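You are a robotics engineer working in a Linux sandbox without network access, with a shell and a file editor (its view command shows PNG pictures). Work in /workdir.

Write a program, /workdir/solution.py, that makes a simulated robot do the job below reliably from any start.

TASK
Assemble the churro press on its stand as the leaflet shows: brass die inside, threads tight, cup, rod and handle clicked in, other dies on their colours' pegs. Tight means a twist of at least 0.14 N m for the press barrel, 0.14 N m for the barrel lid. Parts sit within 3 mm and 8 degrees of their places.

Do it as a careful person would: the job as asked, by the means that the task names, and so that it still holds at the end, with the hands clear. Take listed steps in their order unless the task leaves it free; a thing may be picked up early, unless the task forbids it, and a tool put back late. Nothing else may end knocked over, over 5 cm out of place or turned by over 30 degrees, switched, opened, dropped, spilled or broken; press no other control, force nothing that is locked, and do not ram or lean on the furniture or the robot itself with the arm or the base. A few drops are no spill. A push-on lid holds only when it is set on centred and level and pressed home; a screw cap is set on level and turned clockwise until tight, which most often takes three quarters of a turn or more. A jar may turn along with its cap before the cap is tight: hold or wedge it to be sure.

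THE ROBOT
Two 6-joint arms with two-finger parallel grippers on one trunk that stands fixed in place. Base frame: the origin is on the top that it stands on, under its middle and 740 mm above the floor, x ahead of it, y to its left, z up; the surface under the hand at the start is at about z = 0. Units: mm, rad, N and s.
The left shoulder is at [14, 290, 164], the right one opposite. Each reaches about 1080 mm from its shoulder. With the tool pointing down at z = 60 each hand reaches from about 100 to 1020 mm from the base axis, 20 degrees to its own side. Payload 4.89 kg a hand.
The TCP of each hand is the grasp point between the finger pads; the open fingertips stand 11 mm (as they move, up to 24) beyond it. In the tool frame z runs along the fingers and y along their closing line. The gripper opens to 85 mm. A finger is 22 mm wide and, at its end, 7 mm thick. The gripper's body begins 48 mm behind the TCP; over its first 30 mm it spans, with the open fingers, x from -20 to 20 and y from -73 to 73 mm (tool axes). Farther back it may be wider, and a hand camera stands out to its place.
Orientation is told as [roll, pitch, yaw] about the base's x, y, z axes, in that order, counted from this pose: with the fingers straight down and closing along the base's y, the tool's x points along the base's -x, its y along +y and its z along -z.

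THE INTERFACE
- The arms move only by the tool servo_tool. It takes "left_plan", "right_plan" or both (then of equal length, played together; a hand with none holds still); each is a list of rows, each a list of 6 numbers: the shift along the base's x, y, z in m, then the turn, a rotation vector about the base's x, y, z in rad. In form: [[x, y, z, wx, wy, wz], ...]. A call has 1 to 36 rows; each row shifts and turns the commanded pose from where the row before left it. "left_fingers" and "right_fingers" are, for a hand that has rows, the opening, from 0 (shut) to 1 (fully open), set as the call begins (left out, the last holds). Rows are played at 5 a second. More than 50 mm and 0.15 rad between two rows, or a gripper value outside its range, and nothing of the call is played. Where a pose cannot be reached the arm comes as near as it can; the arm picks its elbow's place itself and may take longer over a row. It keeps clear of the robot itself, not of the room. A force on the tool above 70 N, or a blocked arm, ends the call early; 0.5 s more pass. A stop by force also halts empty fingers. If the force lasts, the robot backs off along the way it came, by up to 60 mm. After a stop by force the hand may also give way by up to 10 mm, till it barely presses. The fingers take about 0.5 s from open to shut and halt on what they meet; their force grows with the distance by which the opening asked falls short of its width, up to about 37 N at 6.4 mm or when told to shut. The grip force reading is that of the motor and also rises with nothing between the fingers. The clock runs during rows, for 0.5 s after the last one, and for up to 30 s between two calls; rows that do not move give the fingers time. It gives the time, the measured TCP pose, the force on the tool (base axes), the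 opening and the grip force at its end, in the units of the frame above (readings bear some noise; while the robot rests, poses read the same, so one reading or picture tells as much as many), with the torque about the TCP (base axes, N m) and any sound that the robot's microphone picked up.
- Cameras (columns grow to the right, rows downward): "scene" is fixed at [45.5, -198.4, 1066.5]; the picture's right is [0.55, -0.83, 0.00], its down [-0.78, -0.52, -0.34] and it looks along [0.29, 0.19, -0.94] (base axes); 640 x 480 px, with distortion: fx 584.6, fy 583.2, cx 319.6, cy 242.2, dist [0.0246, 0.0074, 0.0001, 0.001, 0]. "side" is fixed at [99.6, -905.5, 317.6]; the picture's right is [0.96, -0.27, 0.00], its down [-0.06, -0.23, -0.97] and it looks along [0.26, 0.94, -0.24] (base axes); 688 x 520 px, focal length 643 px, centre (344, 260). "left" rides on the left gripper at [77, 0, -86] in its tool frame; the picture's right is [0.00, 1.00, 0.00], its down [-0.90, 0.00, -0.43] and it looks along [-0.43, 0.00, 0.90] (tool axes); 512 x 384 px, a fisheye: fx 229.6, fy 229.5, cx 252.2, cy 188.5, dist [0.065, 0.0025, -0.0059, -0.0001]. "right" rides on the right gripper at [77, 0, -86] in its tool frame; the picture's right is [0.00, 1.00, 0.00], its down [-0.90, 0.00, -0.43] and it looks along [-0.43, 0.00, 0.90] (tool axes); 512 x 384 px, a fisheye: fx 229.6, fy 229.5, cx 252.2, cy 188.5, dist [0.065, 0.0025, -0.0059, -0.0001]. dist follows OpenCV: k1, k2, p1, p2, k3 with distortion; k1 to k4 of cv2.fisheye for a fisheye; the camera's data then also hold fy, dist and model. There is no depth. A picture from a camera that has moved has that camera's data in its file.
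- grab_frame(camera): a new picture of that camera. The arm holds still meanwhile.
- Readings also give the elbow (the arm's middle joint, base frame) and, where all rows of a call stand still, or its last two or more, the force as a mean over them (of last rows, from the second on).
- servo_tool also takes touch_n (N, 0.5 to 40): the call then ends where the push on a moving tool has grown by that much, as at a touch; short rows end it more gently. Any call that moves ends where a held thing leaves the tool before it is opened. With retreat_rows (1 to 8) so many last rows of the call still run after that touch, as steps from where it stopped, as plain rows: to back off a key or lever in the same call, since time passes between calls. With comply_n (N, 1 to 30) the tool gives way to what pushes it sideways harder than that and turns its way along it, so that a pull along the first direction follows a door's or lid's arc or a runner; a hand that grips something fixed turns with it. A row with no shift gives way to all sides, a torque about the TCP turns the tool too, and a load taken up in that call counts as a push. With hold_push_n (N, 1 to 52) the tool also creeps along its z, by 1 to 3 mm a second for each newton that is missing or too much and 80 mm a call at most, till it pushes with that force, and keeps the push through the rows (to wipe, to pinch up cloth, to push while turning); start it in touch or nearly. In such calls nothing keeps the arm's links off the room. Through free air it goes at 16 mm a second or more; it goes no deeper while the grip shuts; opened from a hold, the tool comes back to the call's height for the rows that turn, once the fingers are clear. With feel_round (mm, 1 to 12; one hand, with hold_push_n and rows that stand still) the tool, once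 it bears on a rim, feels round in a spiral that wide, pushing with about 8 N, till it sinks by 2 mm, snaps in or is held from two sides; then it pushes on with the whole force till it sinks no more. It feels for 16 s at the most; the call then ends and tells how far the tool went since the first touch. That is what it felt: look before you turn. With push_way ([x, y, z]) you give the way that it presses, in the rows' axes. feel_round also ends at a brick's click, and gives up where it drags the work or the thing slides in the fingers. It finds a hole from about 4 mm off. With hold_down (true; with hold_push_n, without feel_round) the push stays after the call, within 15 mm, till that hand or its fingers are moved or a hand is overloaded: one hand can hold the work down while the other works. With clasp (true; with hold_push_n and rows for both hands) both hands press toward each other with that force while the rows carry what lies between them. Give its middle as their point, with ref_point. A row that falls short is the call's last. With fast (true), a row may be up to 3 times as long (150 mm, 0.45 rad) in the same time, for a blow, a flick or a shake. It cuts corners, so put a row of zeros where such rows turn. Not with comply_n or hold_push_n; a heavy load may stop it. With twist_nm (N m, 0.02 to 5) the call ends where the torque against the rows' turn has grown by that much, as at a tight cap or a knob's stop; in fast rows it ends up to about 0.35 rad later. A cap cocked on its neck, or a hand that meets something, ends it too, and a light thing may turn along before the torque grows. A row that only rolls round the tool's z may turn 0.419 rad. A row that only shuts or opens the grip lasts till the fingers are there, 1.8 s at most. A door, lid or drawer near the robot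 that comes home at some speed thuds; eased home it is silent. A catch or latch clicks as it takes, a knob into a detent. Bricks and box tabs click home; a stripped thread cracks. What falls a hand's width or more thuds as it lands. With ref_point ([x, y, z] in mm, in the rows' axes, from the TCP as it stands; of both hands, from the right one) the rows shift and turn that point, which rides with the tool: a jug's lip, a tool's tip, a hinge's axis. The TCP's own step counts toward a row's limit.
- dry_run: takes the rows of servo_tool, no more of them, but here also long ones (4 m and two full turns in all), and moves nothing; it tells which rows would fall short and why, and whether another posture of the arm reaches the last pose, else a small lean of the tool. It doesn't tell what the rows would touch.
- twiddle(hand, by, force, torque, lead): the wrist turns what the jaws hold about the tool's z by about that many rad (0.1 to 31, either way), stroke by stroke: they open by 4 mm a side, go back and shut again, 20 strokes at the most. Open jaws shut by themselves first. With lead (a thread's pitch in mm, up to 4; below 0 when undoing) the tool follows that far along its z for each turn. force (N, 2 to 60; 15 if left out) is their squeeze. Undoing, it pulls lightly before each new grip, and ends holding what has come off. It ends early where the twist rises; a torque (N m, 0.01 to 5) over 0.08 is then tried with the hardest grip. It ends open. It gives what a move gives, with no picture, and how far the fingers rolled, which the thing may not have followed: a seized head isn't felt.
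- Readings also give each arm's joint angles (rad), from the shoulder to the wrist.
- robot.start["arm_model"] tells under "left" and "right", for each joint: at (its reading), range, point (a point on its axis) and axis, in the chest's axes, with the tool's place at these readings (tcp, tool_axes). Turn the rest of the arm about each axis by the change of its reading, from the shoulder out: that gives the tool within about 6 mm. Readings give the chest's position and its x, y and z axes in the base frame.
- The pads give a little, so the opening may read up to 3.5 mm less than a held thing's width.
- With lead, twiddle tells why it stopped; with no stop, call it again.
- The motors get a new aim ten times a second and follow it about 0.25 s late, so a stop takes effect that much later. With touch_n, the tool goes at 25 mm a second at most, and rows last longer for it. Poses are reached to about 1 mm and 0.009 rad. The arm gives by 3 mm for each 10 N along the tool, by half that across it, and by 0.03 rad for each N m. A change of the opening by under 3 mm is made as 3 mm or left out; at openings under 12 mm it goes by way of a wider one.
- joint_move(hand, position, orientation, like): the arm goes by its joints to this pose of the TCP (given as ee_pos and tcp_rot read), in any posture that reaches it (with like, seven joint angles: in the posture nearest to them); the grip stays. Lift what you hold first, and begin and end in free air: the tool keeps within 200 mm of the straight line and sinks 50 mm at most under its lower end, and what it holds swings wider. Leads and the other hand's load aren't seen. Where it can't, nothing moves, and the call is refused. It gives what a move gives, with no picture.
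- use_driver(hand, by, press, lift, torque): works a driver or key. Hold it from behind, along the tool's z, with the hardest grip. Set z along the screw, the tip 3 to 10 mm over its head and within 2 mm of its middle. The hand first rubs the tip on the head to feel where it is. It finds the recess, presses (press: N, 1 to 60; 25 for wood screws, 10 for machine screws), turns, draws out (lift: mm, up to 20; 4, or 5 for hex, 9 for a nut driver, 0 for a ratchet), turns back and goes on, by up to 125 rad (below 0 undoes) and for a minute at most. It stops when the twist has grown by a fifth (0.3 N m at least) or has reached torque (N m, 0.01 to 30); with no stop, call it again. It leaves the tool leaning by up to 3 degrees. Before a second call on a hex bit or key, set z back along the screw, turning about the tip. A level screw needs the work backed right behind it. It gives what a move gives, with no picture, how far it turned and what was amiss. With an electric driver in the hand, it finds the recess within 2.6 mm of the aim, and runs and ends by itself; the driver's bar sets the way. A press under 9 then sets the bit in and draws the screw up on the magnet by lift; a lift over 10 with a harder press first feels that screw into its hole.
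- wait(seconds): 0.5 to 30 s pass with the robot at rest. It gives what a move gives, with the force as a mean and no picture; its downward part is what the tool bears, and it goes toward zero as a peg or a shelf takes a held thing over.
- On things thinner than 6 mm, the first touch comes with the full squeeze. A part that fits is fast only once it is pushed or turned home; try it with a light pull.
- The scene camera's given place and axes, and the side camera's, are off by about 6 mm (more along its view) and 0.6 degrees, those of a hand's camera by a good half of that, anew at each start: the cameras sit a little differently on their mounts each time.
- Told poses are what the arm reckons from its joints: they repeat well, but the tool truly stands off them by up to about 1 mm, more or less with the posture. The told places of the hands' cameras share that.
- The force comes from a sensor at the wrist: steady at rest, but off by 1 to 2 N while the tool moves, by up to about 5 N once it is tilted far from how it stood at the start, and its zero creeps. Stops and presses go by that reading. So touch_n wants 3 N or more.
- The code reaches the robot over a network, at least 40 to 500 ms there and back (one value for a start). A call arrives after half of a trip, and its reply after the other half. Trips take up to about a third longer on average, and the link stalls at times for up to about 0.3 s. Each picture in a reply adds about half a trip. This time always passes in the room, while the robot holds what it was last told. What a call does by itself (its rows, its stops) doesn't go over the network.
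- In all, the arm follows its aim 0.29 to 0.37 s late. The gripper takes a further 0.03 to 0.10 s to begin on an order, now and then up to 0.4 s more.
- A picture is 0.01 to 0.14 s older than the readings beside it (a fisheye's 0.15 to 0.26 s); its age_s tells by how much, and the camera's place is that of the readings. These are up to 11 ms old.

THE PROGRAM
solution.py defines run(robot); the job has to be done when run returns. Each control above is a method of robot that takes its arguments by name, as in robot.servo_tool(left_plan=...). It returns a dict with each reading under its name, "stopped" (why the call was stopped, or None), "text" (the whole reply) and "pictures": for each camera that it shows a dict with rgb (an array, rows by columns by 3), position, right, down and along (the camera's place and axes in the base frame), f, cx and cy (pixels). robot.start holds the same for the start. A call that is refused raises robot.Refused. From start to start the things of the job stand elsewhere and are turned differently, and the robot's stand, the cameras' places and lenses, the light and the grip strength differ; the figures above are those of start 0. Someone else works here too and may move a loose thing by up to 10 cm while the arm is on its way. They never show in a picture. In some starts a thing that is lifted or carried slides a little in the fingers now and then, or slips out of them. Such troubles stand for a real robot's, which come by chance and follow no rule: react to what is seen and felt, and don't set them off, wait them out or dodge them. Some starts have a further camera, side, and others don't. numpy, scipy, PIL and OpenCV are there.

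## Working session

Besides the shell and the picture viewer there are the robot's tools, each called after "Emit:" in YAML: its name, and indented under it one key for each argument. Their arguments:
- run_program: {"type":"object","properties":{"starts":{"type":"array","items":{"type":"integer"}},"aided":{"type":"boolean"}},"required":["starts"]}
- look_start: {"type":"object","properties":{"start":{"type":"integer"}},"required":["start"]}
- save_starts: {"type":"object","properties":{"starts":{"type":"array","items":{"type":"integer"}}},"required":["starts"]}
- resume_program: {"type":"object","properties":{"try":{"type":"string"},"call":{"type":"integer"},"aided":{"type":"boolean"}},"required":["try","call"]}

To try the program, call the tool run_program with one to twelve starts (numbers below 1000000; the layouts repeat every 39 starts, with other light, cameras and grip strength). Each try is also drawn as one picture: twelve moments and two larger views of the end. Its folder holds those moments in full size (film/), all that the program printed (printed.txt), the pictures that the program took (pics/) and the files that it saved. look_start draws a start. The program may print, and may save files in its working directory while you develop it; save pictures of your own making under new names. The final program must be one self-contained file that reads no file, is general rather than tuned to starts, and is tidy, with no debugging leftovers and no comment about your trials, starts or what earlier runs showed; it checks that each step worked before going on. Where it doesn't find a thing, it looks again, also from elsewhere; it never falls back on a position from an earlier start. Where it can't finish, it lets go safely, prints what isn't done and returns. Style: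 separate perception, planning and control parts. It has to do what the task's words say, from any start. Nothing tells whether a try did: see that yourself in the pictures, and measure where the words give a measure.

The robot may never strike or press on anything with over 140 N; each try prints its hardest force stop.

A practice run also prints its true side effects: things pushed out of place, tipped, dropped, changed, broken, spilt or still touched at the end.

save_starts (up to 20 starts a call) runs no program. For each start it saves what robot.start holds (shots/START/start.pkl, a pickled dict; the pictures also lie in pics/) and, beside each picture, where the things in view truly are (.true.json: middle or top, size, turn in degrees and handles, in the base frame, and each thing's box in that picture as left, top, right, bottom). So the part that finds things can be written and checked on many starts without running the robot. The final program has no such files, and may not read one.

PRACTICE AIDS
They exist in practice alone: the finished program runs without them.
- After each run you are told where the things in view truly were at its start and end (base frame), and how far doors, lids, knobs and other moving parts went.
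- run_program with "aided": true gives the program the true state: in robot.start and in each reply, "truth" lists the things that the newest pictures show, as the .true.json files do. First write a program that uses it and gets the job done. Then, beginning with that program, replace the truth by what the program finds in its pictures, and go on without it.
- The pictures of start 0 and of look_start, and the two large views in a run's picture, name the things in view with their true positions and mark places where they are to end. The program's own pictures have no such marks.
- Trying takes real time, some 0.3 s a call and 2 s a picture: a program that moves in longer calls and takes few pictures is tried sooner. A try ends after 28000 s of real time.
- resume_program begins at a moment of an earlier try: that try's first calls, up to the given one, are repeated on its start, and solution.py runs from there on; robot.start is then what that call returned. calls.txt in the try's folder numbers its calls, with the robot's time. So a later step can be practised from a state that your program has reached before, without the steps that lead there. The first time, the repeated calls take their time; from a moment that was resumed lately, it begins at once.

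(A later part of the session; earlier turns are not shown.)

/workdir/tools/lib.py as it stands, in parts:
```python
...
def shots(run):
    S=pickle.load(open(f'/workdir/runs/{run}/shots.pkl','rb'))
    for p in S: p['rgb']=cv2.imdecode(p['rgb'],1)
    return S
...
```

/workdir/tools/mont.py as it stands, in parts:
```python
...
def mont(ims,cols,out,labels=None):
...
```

```bash
cd /workdir; cat src/e_planning.py src/f_control.py
```

```text
# ============================================================================
# Planning
# ============================================================================

FAR = 30.0            # gaps are not told apart beyond this
LEAST_GAP = 1.2       # between the fingers and anything that they are not to touch
GROUND_COMFORT = 3.5  # fingertips need come no nearer to what a part stands on
ROUTE_GAP = 18.0      # kept while travelling
APPROACH = 60.0       # length of the straight way to a grasp
HOVER = 14.0          # of a part over the press, before it is lowered


def gaps(points, radii, bodies):
    """For each set of balls its least distance from the table and from each body."""
    radii = np.broadcast_to(radii, points.shape[:-1])
    columns = [np.minimum((points[..., 2] - radii).min(axis=-1), FAR)]
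    reach = radii[..., None] + FAR
    for shape, frame in bodies:
        local = apply(invert(frame), points)
        near = np.all(np.abs(local - (shape.low + shape.high) / 2) < (shape.high - shape.low) / 2 + reach, axis=-1)
        gap = np.full(near.shape, FAR)
        gap[near] = shape.distance(local[near]) - radii[near]
        columns.append(np.minimum(gap.min(axis=-1), FAR))
    return np.stack(columns, axis=-1)


def crowding(gap, comfort, least=LEAST_GAP):
    """A cost that grows as gaps fall under comfort, and is infinite under least."""
    return np.where(gap.min(axis=-1) < least, np.inf, (np.maximum(1 - gap / comfort, 0) ** 2).sum(axis=-1))


class Posture:
    """The elbow-up posture of an arm for a stack of tool poses."""

    UPPER_ARM, FOREARM, WRIST, HAND, OFFSET, ROLL_LIMIT = 425.0, 392.0, 100.0, 242.0, 134.0, 2.95

    def __init__(self, base, tools):
        along = tools[..., :3, 2]
        self.base, self.tools = base, tools
        self.hub = tools[..., :3, 3] - self.HAND * along
        inward = -np.sign(base[1]) * self.OFFSET
        flat = self.hub - base
        span = np.hypot(flat[..., 0], flat[..., 1])
        swivel = np.arctan2(flat[..., 1], flat[..., 0]) - np.arcsin(np.clip(inward / span, -1, 1))
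        out = np.stack([np.cos(swivel), np.sin(swivel), 0 * swivel], axis=-1)
        across = np.cross(Z, out)
        self.link = unit(np.cross(along, across))
        self.sideways = inward * across
        self.knuckle = self.hub - self.WRIST * self.link - self.sideways
        forward, up = ((self.knuckle - base) * out).sum(axis=-1), self.knuckle[..., 2] - base[2]
        stretch = (forward ** 2 + up ** 2 - self.UPPER_ARM ** 2 - self.FOREARM ** 2) / (2 * self.UPPER_ARM * self.FOREARM)
        bend = np.arccos(np.clip(stretch, -1, 1))
        lift = np.arctan2(forward, up) - np.arctan2(self.FOREARM * np.sin(bend), self.UPPER_ARM + self.FOREARM * np.cos(bend))
        self.elbow = base + self.UPPER_ARM * (np.sin(lift)[..., None] * out + np.cos(lift)[..., None] * Z)
        camera = tools[..., :3, 0]
        self.roll = np.arctan2((np.cross(self.link, camera) * along).sum(axis=-1), -(self.link * camera).sum(axis=-1))
        # Each margin is 0 at the edge of what the arm can do, and 1 where it is at ease.
        self.ease = np.min([(span - 200) / 80, (forward - 90) / 80, (2.76 - bend) / 0.2, (bend - 0.35) / 0.6,
                            (0.93 - np.abs((along * across).sum(axis=-1))) / 0.2, (self.link * out).sum(axis=-1) / 0.2,
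                            (self.ROLL_LIMIT - np.abs(self.roll)) / 0.25], axis=0)

    def wrist_spheres(self):
        centres = [self.knuckle + self.sideways * t for t in (-0.1, 0.45, 1)]
        centres += [self.knuckle + (self.elbow - self.knuckle) * t for t in (0.2, 0.4, 0.6)]
        return np.stack(centres, axis=-2), np.array([60, 52, 60, 50, 50, 50.0])

    def shoulder_spheres(self):
        foot = np.broadcast_to(self.base, self.hub.shape)
        centres = [foot - Z * 110, foot, foot + self.sideways * 0.55]
        centres += [foot + self.sideways + (self.elbow - foot) * t for t in np.linspace(0, 1, 8)]
        return np.stack(centres, axis=-2), np.array([85, 75, 68, 72, 62, 55, 55, 55, 55, 60, 65.0])

    def spheres(self, opening, load=np.zeros((0, 3))):
        """The balls of hand, wrist and forearm, and the points of a load given in the tool frame."""
        hand, hand_radii = hand_spheres(opening)
        wrist, wrist_radii = self.wrist_spheres()
        centres = np.concatenate([apply(self.tools, np.vstack([load, hand])), wrist], axis=-2)
        return centres, np.concatenate([np.zeros(len(load)), hand_radii, wrist_radii])

    def strain(self):
        """A cost for postures near the arm's limits or near its own shoulder; infinite beyond them."""
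        hand = apply(self.tools, [(0, 0, 0), (0, 0, -75), (82, 0, -98), (0, 0, -160), (0, 0, -245)])
        shoulder, radii = self.shoulder_spheres()
        apart = np.linalg.norm(hand[..., None, :] - shoulder[..., None, :, :], axis=-1) - radii
        ease = np.minimum(self.ease, ((apart.min(axis=-1) - (45, 65, 36, 45, 55)).min(axis=-1) - 15) / 40)
        return np.where(ease > 0, np.maximum(1 - ease, 0) ** 2, np.inf)


def lean(tools):
    """The angle of the fingers from straight down."""
    return np.arccos(np.clip(-tools[..., 2, 2], -1, 1))


def line(base, start, goal):
    """Tool poses on a straight line, with the wrist rolling the way that its limits allow."""
    ends = Posture(base, np.stack([start, goal]))
    tilt = turn_vector(swing(start[:3, 2], goal[:3, 2]))
    size = max(norm(goal[:3, 3] - start[:3, 3]) / 10, (norm(tilt) + abs(ends.roll[1] - ends.roll[0])) / 0.06)
    share = np.linspace(0, 1, int(size) + 2)[:, None]
    tools = pose(start[:3, 3] + share * (goal[:3, 3] - start[:3, 3]),
                 Rotation.from_rotvec(share * tilt).as_matrix() @ start[:3, :3])
    roll = ends.roll[0] + share * (ends.roll[1] - ends.roll[0])
    return tools @ pose(rotation=Rotation.from_rotvec((Posture(base, tools).roll[:, None] - roll) * Z).as_matrix())


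def routes(base, start, goal, opening, load, bodies, floor):
    """Free ways from start to goal, lowest first; each is a list of straight legs.

    On a long way the hand and its load stay higher than floor.
    """
    def survey(tools):
        posture = Posture(base, tools)
        centres, radii = posture.spheres(opening, load)
        return posture, gaps(centres, radii, bodies), (centres[..., 2] - radii).min(axis=-1)

    ends, end_gaps, lowest = survey(np.stack([start, goal]))
    wanted = np.minimum(end_gaps.min(axis=0), ROUTE_GAP) - 1.0
    if norm(goal[:2, 3] - start[:2, 3]) < 100:
        floor = 0
    heights = np.array([start[2, 3], goal[2, 3]])
    level = (heights + np.maximum(floor - lowest, 0)).min()
    middle = (start[:3, 3] + goal[:3, 3]) / 2
    outward = unit((middle - base) * (1, 1, 0))
    for detour, height in itertools.product((None, 90, -70, 180), np.arange(level, max(level, 400) + 1, 30)):
        tops = np.maximum(height, heights + np.maximum(floor - lowest, 0))
        corners = [start, shifted(start, Z * (tops[0] - heights[0])), shifted(goal, Z * (tops[1] - heights[1])), goal]
        if detour is not None:
            across = line(base, corners[1], corners[2])
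            corners.insert(2, shifted(across[len(across) // 2], detour * outward))
        legs = [line(base, a, b) for a, b in zip(corners, corners[1:]) if not np.allclose(a, b)]
        if not legs:
            yield legs
            return
        posture, gap, _ = survey(np.concatenate(legs))
        if np.all(gap >= wanted) and np.all(posture.ease > min(ends.ease.min(), 0) - 0.3):
            yield legs


def turns(count):
    return np.stack([spin(2 * np.pi * k / count) for k in range(count)])


def standing_cost(arm, steps, bodies, comfort, least=LEAST_GAP):
    """The cost, for each candidate, of having the hand at all the (tools, opening) steps."""
    base, bodies = arm.base, [*bodies, arm.other.body(arm.other.home)]
    comfort = np.array([GROUND_COMFORT] + [GROUND_COMFORT if shape in (BOARD, STAND) else comfort for shape, _ in bodies])
    cost = (lean(steps[0][0]) / 0.5) ** 2
    cost += (np.linalg.norm(steps[0][0][:, :2, 3] - base[:2], axis=1) / 800) ** 6
    for tools, opening in steps:
        cost += Posture(base, tools).strain() / len(steps)
    for tools, opening in steps:
        alive = np.isfinite(cost)
        if alive.any():
            gap = gaps(*Posture(base, tools[alive]).spheres(opening), bodies)
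            cost[alive] += 3 * crowding(gap, comfort, least) / len(steps)
    return cost


def backed(tools, distance):
    return tools @ pose((0, 0, -distance))


class Grasp:
    """A way to hold a part: the tool's pose in the part's frame, and the width held."""

    def __init__(self, tool, width, cost=0.0):
        self.tool, self.width, self.cost = tool, width, cost
        self.approach_opening = min(width + 16, FULL_OPENING)
        self.release_opening = width + 9

    def pick_cost(self, arm, tools, bodies):
        steps = [(tools, self.width + 3), (tools, self.approach_opening), (shifted(tools, Z * 30), self.width + 3)]
        steps += [(backed(tools, share * APPROACH), self.approach_opening) for share in (0.2, 0.5, 1)]
        return standing_cost(arm, steps, bodies, comfort=10)

    def place_cost(self, arm, tools, rise, bodies):
        steps = [(tools, self.width), (tools, self.release_opening), (backed(tools, 30), self.release_opening)]
        steps += [(shifted(tools, Z * share * rise), self.width) for share in (0.3, 0.65, 1)]
        return standing_cost(arm, steps, bodies, comfort=10)


def grasps(part):
    """All grasps that close across one of the part's bands, along its y."""
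    found = []
    for width, bottom, top in part.bands:
        wall = np.arange(bottom + 0.25, top, 0.5)[:, None] * Z
        tip, (centres, radii) = tip_reach(width), hand_spheres(width + 3)
        long = top - bottom > 40
        anchors = np.linspace(bottom + 20, top - 12, 6) if long else (top - 3, (top + bottom) / 2)
        for pitch, anchor, depth in itertools.product(np.radians(np.arange(-180, 180, 10)), anchors,
                                                      (12, 20) if long else (1.5, 4, 6.5, 9, 12)):
            tool = pose(Z * anchor, tool_rotation(0, pitch)) @ pose(Z * (depth - tip))
            local = apply(invert(tool), wall)
            touching = (np.abs(local[:, 0]) < 9.5) & (local[:, 2] < tip) & (local[:, 2] > tip - 36)
            if touching.sum() >= 10 and (part.shape.distance(apply(tool, centres)) - radii).min() > LEAST_GAP:
                contact = touching.sum() / min(len(wall), 44)
                off_centre = abs(local[touching, 0].mean()) / 9
                found.append(Grasp(tool, width, 5 * max(1 - contact, 0) ** 2 + off_centre ** 2))
    return found


class Goal:
    """Where a part is to be set down, from how high above, and how many turns of it are alike."""

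    def __init__(self, frame, rise, order=0):
        self.frame, self.rise, self.order = frame, rise, order


def seat_goal(scene, part):
    frame = scene.stand @ pose((*part.seat[:2], part.rest))
    return Goal(frame, part.entry + HOVER - part.rest, part.order)


def plan_picks(scene, arms, part, goal):
    """The cheapest (arm, grasp) pairs that take a loose part to its goal, best first."""
    start = scene.loose[part]
    count = goal.order * int(np.ceil(24 / goal.order)) if goal.order else 24
    spins = turns(count)
    usable = np.abs(spins[:, 0, 1]) < 1e-6 if part.oblong else np.ones(count, bool)
    around_start, around_goal = scene.obstacles(), scene.obstacles(without=part)
    sag = max(np.hypot(*start[:2, 2]), np.hypot(*goal.frame[:2, 2]))

    def fixed_cost(grasp):
        return grasp.cost + sag * ((apply(grasp.tool, Z * 10)[2] - part.shape.middle[2]) / 40) ** 2

    def bound(grasp):
        leans = np.array([lean(frame @ spins @ grasp.tool).min() for frame in (start, goal.frame)])
        return fixed_cost(grasp) + ((leans / 0.5) ** 2).sum() if leans.max() < 1.15 else np.inf

    options = []
    for least, grasp in sorted(((bound(g), g) for g in grasps(part)), key=lambda pair: pair[0]):
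        if not np.isfinite(least) or (len(options) >= 12 and least > min(o[0] for o in options)):
            break
        held = spins @ grasp.tool
        for arm in arms:
            placing = grasp.place_cost(arm, goal.frame @ held, goal.rise, around_goal)
            alike = goal.order or count
            placing = np.tile(placing.reshape(alike, -1).min(axis=0), alike)
            chosen = np.flatnonzero(usable & np.isfinite(placing))
            if len(chosen):
                picks = start @ held[chosen]
                cost = fixed_cost(grasp) + placing[chosen] + grasp.pick_cost(arm, picks, around_start)
                cost += arm.travel_cost(picks)
                options += [(c, arm, Grasp(held[k], grasp.width)) for c, k in zip(cost, chosen) if np.isfinite(c)]
    return [option[1:] for option in sorted(options, key=lambda option: option[0])]


def plan_places(scene, arm, grasp, goal):
    """The poses of the held part at its goal that the hand can give it, best first."""
    frames = goal.frame @ turns(goal.order or 24)
    tools = frames @ grasp.tool
    cost = grasp.place_cost(arm, tools, goal.rise, scene.obstacles()) + arm.travel_cost(tools)
    return [frames[k] for k in np.argsort(cost) if np.isfinite(cost[k])]


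def plan_views(scene, arm, thing, shape, frame, earlier=(), distance=None):
    """Tool poses that show a thing well, and from another side than the earlier views; best first."""
    target = apply(frame, shape.middle)
    distance = distance or 75 + 0.3 * norm(shape.high - shape.low)
    choices = list(itertools.product(np.radians(np.arange(0, 360, 22.5)), (0.5, 0.25, 0, -0.25), (0, 45, 100)))
    tools = np.stack([pose(target, tool_rotation(yaw, pitch)) @ pose((-15, 0, -distance - extra))
                      for yaw, pitch, extra in choices])
    cost = standing_cost(arm, [(tools, FULL_OPENING)], scene.obstacles(), comfort=FAR, least=ROUTE_GAP)
    cost += np.array([extra / 50 for _, _, extra in choices]) + arm.travel_cost(tools)
    eyes = apply(tools, CAMERA_PLACE[None])[:, 0]
    for view in earlier:
        apart = np.arccos(np.clip(unit(eyes - target) @ unit(view.eye - target), -1, 1))
        cost += 6 * np.maximum(1 - apart / 0.8, 0) ** 2
    sight = target + np.linspace(0.08, 0.9, 20)[:, None] * (eyes - target)[:, None]
    cost += 3 * (gaps(sight, 0.0, scene.solids(without=thing))[:, 1:].min(axis=1) < 12)
    return [tools[k] for k in np.argsort(cost) if np.isfinite(cost[k])]


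# ============================================================================
# Control
# ============================================================================

STILL = [0.0] * 6
AXIAL_STIFFNESS, LATERAL_STIFFNESS = 3.3, 6.7   # N/mm


class Trouble(Exception):
    """A step went wrong; looking again and trying anew may mend it."""


class Link:
    """The robot's newest readings, and the sounds heard so far."""

    def __init__(self, robot):
        self.robot, self.readings, self.sounds = robot, dict(robot.start), []

    def call(self, control, **arguments):
        reply = getattr(self.robot, control)(**arguments)
        self.readings.update(reply)
        if reply.get("heard"):
            self.sounds.append(str(reply["heard"]))
        return reply


def row_between(start, goal):
    return [*((goal[:3, 3] - start[:3, 3]) / 1000).tolist(), *turn_vector(goal[:3, :3] @ start[:3, :3].T).tolist()]


def rows_along(tools, pace, turn_pace=0.13):
    """Rows of servo_tool through the poses, at pace mm or turn_pace rad a row."""
    rotations = Rotation.from_matrix(tools[:, :3, :3])
    effort = np.maximum(np.linalg.norm(np.diff(tools[:, :3, 3], axis=0), axis=1) / pace,
                        (rotations[1:] * rotations[:-1].inv()).magnitude() / turn_pace)
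    clock = np.append(0, np.cumsum(effort + 1e-9))
    ticks = np.linspace(0, clock[-1], int(np.ceil(clock[-1])) + 1)
    marks = pose(np.column_stack([np.interp(ticks, clock, column) for column in tools[:, :3, 3].T]),
                 Slerp(clock, rotations)(ticks).as_matrix())
    return [row_between(a, b) for a, b in zip(marks, marks[1:])]


class Arm:
    """One arm with its gripper, wrist sensor and camera."""

    def __init__(self, link, side):
        self.link, self.side = link, side
        shoulder = link.readings["arm_model"][side]["point"][0]
        self.base = np.array(link.readings["chest position"]) + shoulder @ np.array(link.readings["chest axes"])
        self.home = pose((450, np.sign(self.base[1]) * 450, 320), tool_rotation(0, 0.3))
        self.aim, self.other = self.tool, None
        self.mount = np.eye(4)
        self.zero = np.zeros(6)
        self.held = self.grasp = None

    def reading(self, name):
        return np.array(self.link.readings[f"{self.side}_{name}"], float)

    @property
    def tool(self):
        return pose(self.reading("ee_pos"), Rotation.from_euler("xyz", self.reading("tcp_rot")).as_matrix() @ TOOL_DOWN)

    @property
    def opening(self):
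        return float(np.clip(self.reading("grip_width"), 0, FULL_OPENING))

    @property
    def force(self):
        return self.reading("contact_force") - self.zero[:3]

    @property
    def twist(self):
        return self.reading("wrist_torque")[2] - self.zero[5]

    @property
    def roll(self):
        return float(Posture(self.base, self.aim).roll)

    def body(self, tool):
        posture = Posture(self.base, tool)
        balls = zip(posture.spheres(self.opening), posture.shoulder_spheres())
        return Spheres(*(np.concatenate(column) for column in balls)), pose()

    def travel_cost(self, tools):
        return (0.05 * np.abs(Posture(self.base, tools).roll - self.roll)
                + np.linalg.norm(tools[:, :3, 3] - self.aim[:3, 3], axis=1) / 2000)

    def play(self, rows, **options):
        """Plays the rows and tells why they were stopped, if they were."""
        for first in range(0, len(rows), 36):
            batch = rows[first:first + 36]
            stopped = self.link.call("servo_tool", **{f"{self.side}_plan": batch}, **options)["stopped"]
            if stopped or "hold_push_n" in options:
                self.aim = self.tool
            else:
                for row in batch:
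                    self.aim = pose(self.aim[:3, 3] + 1000 * np.array(row[:3]), turn(row[3:]) @ self.aim[:3, :3])
            if stopped:
                return stopped
        return None

    def follow(self, tools, pace, rest=0):
        stopped = self.play(rows_along(np.concatenate([[self.aim], tools]), pace) + [STILL] * rest)
        if stopped:
            raise Trouble(f"the {self.side} arm was stopped: {stopped}")

    def move(self, goal, pace=20, rest=0):
        self.follow([goal], pace, rest)

    def settle(self, goal):
        """Goes to a nearby pose, and corrects what the arm falls short."""
        self.move(goal, 12, rest=1)
        for _ in range(2):
            row = row_between(self.tool, goal)
            if norm(row[:3]) < 0.0004 and norm(row[3:]) < 0.008:
                break
            self.aim = self.tool
            self.move(goal, 12, rest=1)

    def can_follow(self, tools):
        marks = [self.aim, *(tools[k] for k in np.unique(np.linspace(0, len(tools) - 1, 14).astype(int)))]
        rows = [row_between(a, b) for a, b in zip(marks, marks[1:])]
        try:
            return "fall short" not in self.link.call("dry_run", **{f"{self.side}_plan": rows})["text"]
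        except self.link.robot.Refused:
            return False

    def travel(self, goal, bodies, then=()):
        """Goes to goal by a free way, if there is one and the poses in then can be reached from it."""
        load = apply(invert(self.grasp.tool), self.held.skin) if self.held else np.zeros((0, 3))
        bodies = [*bodies, self.other.body(self.other.tool)]
        for legs in itertools.islice(routes(self.base, self.aim, goal, self.opening, load, bodies, floor=80), 3):
            if self.can_follow(np.concatenate([*legs, [goal, *then]])):
                for leg in legs:
                    sinking = leg[-1][2, 3] < leg[0][2, 3] - 1 and leg is legs[-1]
                    self.follow(leg, 25 if self.held or sinking else 38, rest=2 * (leg is legs[-1]))
                return True
        return False

    def set_opening(self, opening):
        self.play([STILL] * 3, **{f"{self.side}_fingers": float(np.clip(opening / FULL_OPENING, 0, 1))})

    def tare(self):
        self.play([STILL] * 2)
        self.zero = np.append(self.reading("contact_force"), self.reading("wrist_torque"))

    def touch(self, goal, force=4.0, pace=2.5):
        """Creeps towards goal and tells whether something stopped the hand."""
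        return bool(self.play(rows_along(np.stack([self.aim, goal]), pace) + [STILL], touch_n=force))

    def give_way(self, least=2.0, axes=(1, 1, 1)):
        """Yields along the given base axes till the hand is pushed by less than least."""
        for _ in range(4):
            force = self.force * axes
            if norm(force) < least:
                break
            along = self.aim[:3, 2] * (force @ self.aim[:3, 2])
            step = along / AXIAL_STIFFNESS + (force - along) / LATERAL_STIFFNESS
            self.play([[*(np.clip(step * axes, -15, 15) / 1000).tolist(), 0.0, 0.0, 0.0], STILL, STILL])
        self.aim = self.tool

    def feel_for_hole(self, radius, force=8.0):
        self.play([STILL] * 3, hold_push_n=force, feel_round=radius, push_way=[0, 0, -1])

    def push_home(self, limit, travel):
        """Pushes down step by step and tells whether a click was heard."""
        sounds, start = len(self.link.sounds), self.tool[2, 3]
        for _ in range(24):
            stopped = self.play([[0.0, 0.0, -0.0014, 0.0, 0.0, 0.0], STILL, STILL])
            if self.clicked(sounds):
                return True
            if stopped or self.force[2] > limit or start - self.tool[2, 3] > travel:
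                break
        return False

    def clicked(self, since):
        return any("snap" in sound or "click" in sound for sound in self.link.sounds[since:])

    def photograph(self):
        picture = self.link.call("grab_frame", camera=self.side)["pictures"][self.side]
        return View(picture, self.mount, gripper_bodies(self.tool, self.opening))
```

```bash
cd /workdir; for f in tools/lib.py tools/x_dev.py tools/xb.sh tools/sub.py tools/t_survey.py; do echo "#### $f"; cat $f; done; echo; tail -n 75 solution.py; ls runs shots | head -80
```

```text
#### tools/lib.py
import sys,glob,pickle,os
sys.path.insert(0,'/workdir/tools')
for _f in sorted(glob.glob('/workdir/src/*.py')):
    exec(compile(open(_f).read(),_f,'exec'))
from mont import mont
np.set_printoptions(precision=2,suppress=True,linewidth=200)
def overlay(view,items,zoom=3,pad=12,obstacles=()):
    P=[visible_edges(view,s,f,obstacles,spacing=3)[1] for s,f in items]
    allp=np.vstack(P)
    if not len(allp): return np.zeros((50,50,3),np.uint8)
    lo=np.maximum(allp.min(0)-pad,0).astype(int); hi=(allp.max(0)+pad).astype(int)
    im=view.rgb[lo[1]:hi[1],lo[0]:hi[0],::-1].astype(np.uint8)
    if zoom>20: zoom=zoom/max(im.shape[:2])
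    im=cv2.resize(im,None,fx=zoom,fy=zoom,interpolation=cv2.INTER_CUBIC)
    for k,p in enumerate(P):
        for q in p:
            c=((q-lo+.5)*zoom-.5)*16
            cv2.circle(im,(int(c[0]),int(c[1])),14,[(255,0,255),(0,255,0),(255,255,0)][k%3],-1,cv2.LINE_AA,4)
    return im
def exact_score(views,shape,frame,obst=()):
    tot=0;n=0
    for v in views:
        pts,px,nr=visible_edges(v,shape,frame,obst,spacing=1.5)
        if not len(px): continue
        a=nr[:,::-1]*[1,-1]
        g=sum(v.sample(px+0.6*nr+k*a)-v.sample(px-0.6*nr+k*a) for k in(-1,0,1))/3
        s=np.linalg.norm(g,axis=1); tot+=np.sqrt(s).sum(); n+=len(s)
    return tot/max(n,1)
def fit_dims(views,make,dims,frame,free,spread=(1,1,1,.02,.02,1e-4),rounds=3,span=2.0,obst=()):
    for it in range(rounds):
        f0=frame
        f=Fit(views,make(**dims),lambda x: f0@pose(x[:3],turn(x[3:])),spread,[4,2,1.5] if it==0 else [1.5,1.5],obst); frame=f.pose
        for k in free:
            c=dims[k]+np.linspace(-1,1,17)*span/(it+1)
            s=[exact_score(views,make(**{**dims,k:v}),frame,obst) for v in c]
            dims[k]=round(float(c[int(np.argmax(ndimage.gaussian_filter1d(s,1,mode='nearest')))]),2)
    print(dims,frame[:3,3],'support',round(f.support,2))
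    return make(**dims),frame
exec(open('/workdir/tools/x_dev.py').read())
def shots(run):
    S=pickle.load(open(f'/workdir/runs/{run}/shots.pkl','rb'))
    for p in S: p['rgb']=cv2.imdecode(p['rgb'],1)
    return S
def view_of(p,mount=None): return View(p,p.get('mount') if mount is None else mount,gripper_bodies(p['tool'],p['w']))
#### tools/x_dev.py

# ---- development helpers (never part of the final program)
import pickle, time
np.set_printoptions(precision=2,suppress=True,linewidth=200)
TRUE_NAMES={'nozzle cup':CUP,'brass churro die':BRASS_DIE,'press barrel':BARREL,'piston':PISTON,'piston rod':ROD,'barrel lid':LID,'buffer ring':RING,'cross handle':HANDLE}
TRUE_NAMES.update({f'{p.colour} churro die':p for p in SPARE_DIES})
def true_key(t): return t['name']+(str(int(t['size'][2])) if 'board' in t['name'] else '')
def true_pose(t):
    c=np.array(t['centre'],float); yaw=np.radians(t['yaw'])
    R=turn(Z*yaw)
    if t['tilt']>45: R=R@turn(Y*np.radians(t['tilt']))
    return pose(c,R)@pose([0,0,-t['size'][2]/2])
def true_scene(T,scene=None):
    scene=scene or Scene(); scene.boards=[]; scene.fixtures=[(MAST,pose())]; scene.clutter=[]
    for k,t in T.items():
        if 'size' not in t: continue
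        P=true_pose(t)
        if k in TRUE_NAMES: scene.loose[TRUE_NAMES[k]]=P
        elif 'board' in k: scene.boards.append(P@spin(np.pi/2))
        elif 'stand' in k: scene.stand=P
        elif 'leaflet' in k:
            F=P@spin(np.pi/2)@pose([-96.5,0,0]); scene.fixtures+=[(LEAFLET,F),(LEAFLET_FACE,F@LEAFLET_SLOPE)]
        elif 'basin' in k: scene.clutter.append((Shape(Prism((145,110),10,0,115)),P))
    return scene
#### tools/xb.sh
#!/bin/bash
# builds an experiment: all of src, the dev helpers, then stdin
cd /workdir; cat src/*.py tools/x_dev.py > solution.py; cat >> solution.py
#### tools/sub.py
def sub(f,a,b):
    f='/workdir/src/'+[n for n in __import__('os').listdir('/workdir/src') if n.startswith(f)][0]
    s=open(f).read(); assert s.count(a)>=1,(f,a); open(f,'w').write(s.replace(a,b))
#### tools/t_survey.py
exec(open('/workdir/tools/lib.py').read())
def err(part,F,t):
    c=apply(F,part.shape.middle); tilt=np.degrees(np.arccos(F[2,2]))
    s=f"{norm((c-t['centre'])[:2]):.1f}/{c[2]-t['centre'][2]:.1f}/t{tilt-t['tilt']:.0f}"
    if t['tilt']>45: s+=f"/y{np.degrees(wrap(bearing(F[:3,2])-np.radians(t['yaw']))):.0f}"
    return s
def prepare(run):
    S=shots(run); T=[p for p in S if p['tag'].startswith('cal')][-1]['truth']; ts=true_scene(T); sc=Scene()
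    P=[p for p in S if p['tag'] in('survey','calhigh')]; V=[view_of(p,np.eye(4)) for p in P]
    SV=[v for v,p in zip(V,P) if p['tag']=='survey']
    t=time.time(); sc.stand=find_stand(SV,sc); out=f"{run} stand {(sc.stand-ts.stand)[:2,3]} {np.degrees(wrap(bearing(sc.stand[:3,0])-bearing(ts.stand[:3,0]))):.1f} {time.time()-t:.1f}s"
    M={}
    for side in('left','right'): M[side],f=calibrate([v for v,p in zip(V,P) if p['side']==side],sc.stand)
    t=time.time(); ch=Chart(SV,0); lf=find_leaflet(ch); sc.fixtures+=lf; sc.boards=find_boards(SV,ch); sc.clutter=[(find_clutter(ch,sc),pose())]
    out+=f" leaflet {(lf[0][1]-ts.fixtures[1][1])[:2,3]} {np.degrees(wrap(bearing(lf[0][1][:3,0])-bearing(ts.fixtures[1][1][:3,0]))):.1f} boards "+' '.join(f"{min(norm((b-q)[:2,3]) for q in ts.boards):.1f}" for b in sc.boards)+f' {time.time()-t:.1f}s'
    print(out); return S,T,sc,SV,M,ch
if __name__=='__main__':
  ims=[]
  for run in sys.argv[1:]:
    S,T,sc,SV,M,ch=prepare(run)
    ims.append((255*np.dstack([ch.colour('board'),sc.clutter[0][0].field==0,ch.colour('wood')])).astype(np.uint8)[::-1,::-1])
    t=time.time(); c2=Chart(SV,16); out=[]
    for k,tr in T.items():
        part=TRUE_NAMES.get(k)
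        if part:
            f=sightings(SV,c2,sc,part)
            far=[s for s,F in f if norm(apply(F,part.shape.middle)-tr['centre'])>12]
            out.append(f"{k.split()[0 if 'die' in k else -1]} {f[0][0]:.2f}({max(far,default=0):.2f}) {err(part,f[0][1],tr)}" if f else k+' NONE')
    print('   ',' | '.join(out),f'{time.time()-t:.1f}s',flush=True)
  mont([cv2.resize(i,None,fx=2,fy=2) for i in ims],2,'view/a.jpg')

            if self.clicked(sounds):
                return True
            if stopped or self.force[2] > limit or start - self.tool[2, 3] > travel:
                break
        return False

    def clicked(self, since):
        return any("snap" in sound or "click" in sound for sound in self.link.sounds[since:])

    def photograph(self):
        picture = self.link.call("grab_frame", camera=self.side)["pictures"][self.side]
        return View(picture, self.mount, gripper_bodies(self.tool, self.opening))

# ---- development helpers (never part of the final program)
import pickle, time
np.set_printoptions(precision=2,suppress=True,linewidth=200)
TRUE_NAMES={'nozzle cup':CUP,'brass churro die':BRASS_DIE,'press barrel':BARREL,'piston':PISTON,'piston rod':ROD,'barrel lid':LID,'buffer ring':RING,'cross handle':HANDLE}
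TRUE_NAMES.update({f'{p.colour} churro die':p for p in SPARE_DIES})
def true_key(t): return t['name']+(str(int(t['size'][2])) if 'board' in t['name'] else '')
def true_pose(t):
    c=np.array(t['centre'],float); yaw=np.radians(t['yaw'])
    R=turn(Z*yaw)
    if t['tilt']>45: R=R@turn(Y*np.radians(t['tilt']))
    return pose(c,R)@pose([0,0,-t['size'][2]/2])
def true_scene(T,scene=None):
    scene=scene or Scene(); scene.boards=[]; scene.fixtures=[(MAST,pose())]; scene.clutter=[]
    for k,t in T.items():
        if 'size' not in t: continue
        P=true_pose(t)
        if k in TRUE_NAMES: scene.loose[TRUE_NAMES[k]]=P
        elif 'board' in k: scene.boards.append(P@spin(np.pi/2))
        elif 'stand' in k: scene.stand=P
        elif 'leaflet' in k:
            F=P@spin(np.pi/2)@pose([-96.5,0,0]); scene.fixtures+=[(LEAFLET,F),(LEAFLET_FACE,F@LEAFLET_SLOPE)]
        elif 'basin' in k: scene.clutter.append((Shape(Prism((145,110),10,0,115)),P))
    return scene
def run(robot):
    l=Link(robot); arms=[Arm(l,'left'),Arm(l,'right')]; arms[0].other,arms[1].other=arms[::-1]
    T={true_key(t):t for t in robot.start['truth']}; shots=[]; t0=time.time()
    def snap(arm,tag):
        r=l.call('grab_frame',camera=arm.side); p=dict(r['pictures'][arm.side])
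        for t in r['truth']:
            k=true_key(t)
            if k in T and 'size' in t and norm(np.subtract(t['centre'],T[k]['centre']))>3: print('MOVED',k,T[k]['centre'],t['centre'],tag)
            T[k]=t
        p.update(tool=arm.tool,w=arm.opening,side=arm.side,tag=tag,truth=dict(T)); p['rgb']=cv2.imencode('.png',p['rgb'])[1]; shots.append(p)
        return View(r['pictures'][arm.side])
    try:
        unknown=[(Shape(box((-100,800),(-700,700),(0,145))),pose()),(Shape(box((560,800),(-400,400),(0,265))),pose()),(MAST,pose())]
        for a in arms: a.move(shifted(a.aim,Z*max(340-a.aim[2,3],0)),30)
        for a in arms: print('home',a.travel(a.home,unknown))
        for a in arms:
            s=np.sign(a.base[1]); snap(a,'survey')
            for p,pitch in (((440,s*170,300),.15),((270,s*130,290),.45),((330,s*380,290),.6)):
                if a.travel(pose(p,tool_rotation(0,pitch)),unknown): snap(a,'survey')
                else: print('no survey view',p)
            a.travel(a.home,unknown)
        sc=true_scene(T); print('survey',l.readings['clock'],time.time()-t0)
        for a in arms:
            c=sc.stand[:3,3]; b=bearing(c-a.base)*0.5
            for tag,dz in (('calhigh',60),('callow',0)):
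                for yaw,pitch,z,off in ((-1.5,0,130,25),(0,-0.35,130,-10),(1.5,0.35,120,50),(0,0,130,25)):
                    if a.travel(pose(c+heading(yaw+b)*off+Z*(z+dz),tool_rotation(yaw+b,pitch)),sc.obstacles()): snap(a,tag)
                    else: print('no cal view',a.side,tag,yaw,pitch)
            for part in PARTS:
                if part in sc.loose and (sc.loose[part][1,3]>0)==(a.side=='left'):
                    views=[]
                    for k in range(4 if part is CUP else 2):
                        for n,tool in enumerate(plan_views(sc,a,part,part.shape,sc.loose[part],views)[:5]):
                            if a.travel(tool,sc.obstacles()): views.append(snap(a,part.name)); break
                            print('refused view',part.name,tool[:3,3],lean(tool),l.readings['text'][-200:])
                        true_scene(T,sc)
            a.travel(a.home,sc.obstacles()); print(a.side,l.readings['clock'],time.time()-t0)
    finally:
        pickle.dump(shots,open('shots.pkl','wb'))
runs:
003_start0
004_start0
005_start2
006_start0
007_start0
008_start0
009_start0
010_start0
011_start0
012_start0
013_start0
014_start0
015_start0
016_start0
017_start1
017_start3
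017_start4
017_start6

shots:
0
1
10
11
12
13
14
15
16
17
18
19
2
20
21
22
23
24
25
26
27
28
3
4
5
6
7
8
9
```

View /workdir/start0/pics/000_scene.png

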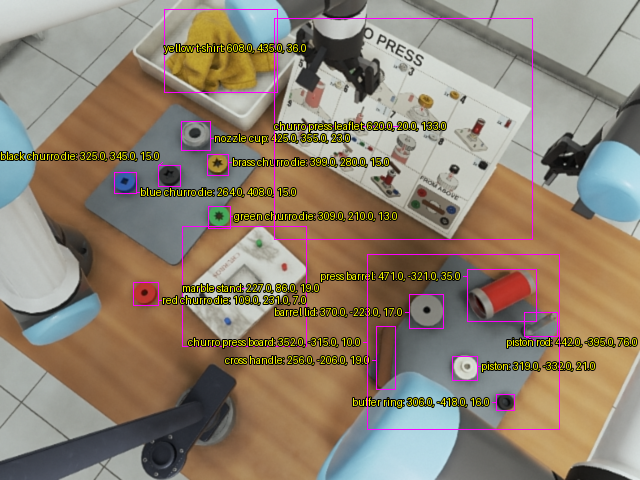

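```bash
cd /workdir; cat tools/mont.py; cat > /tmp/t.py <<'E'
exec(open('/workdir/tools/lib.py').read())
S=shots('017_start3')
ims=[p['rgb'][...,::-1] for p in S if p['tag']=='survey']
print(len(ims))
mont(ims,4,'view/a.jpg')
E
python3 /tmp/t.py; git add -A src tools >/dev/null 2>&1; git commit -qm "state" ; ls shots/3 shots/3/pics
```

```text
import pickle,cv2,numpy as np,sys
def mont(ims,cols,out,labels=None):
    h=max(i.shape[0] for i in ims); w=max(i.shape[1] for i in ims)
    rows=(len(ims)+cols-1)//cols
    M=np.zeros((rows*h,cols*w,3),np.uint8)
    for k,i in enumerate(ims):
        y,x=k//cols*h,k%cols*w
        M[y:y+i.shape[0],x:x+i.shape[1]]=i
        if labels: cv2.putText(M,str(labels[k]),(x+3,y+15),0,0.5,(255,0,255),1,cv2.LINE_AA)
    cv2.imwrite(out,M,[cv2.IMWRITE_JPEG_QUALITY,92])
8
shots/3:
pics
start.pkl

shots/3/pics:
000_left.json
000_left.png
000_left.true.json
000_right.json
000_right.png
000_right.true.json
000_scene.json
000_scene.png
000_scene.true.json
000_side.json
000_side.png
000_side.true.jsonbash: git: command not found
```

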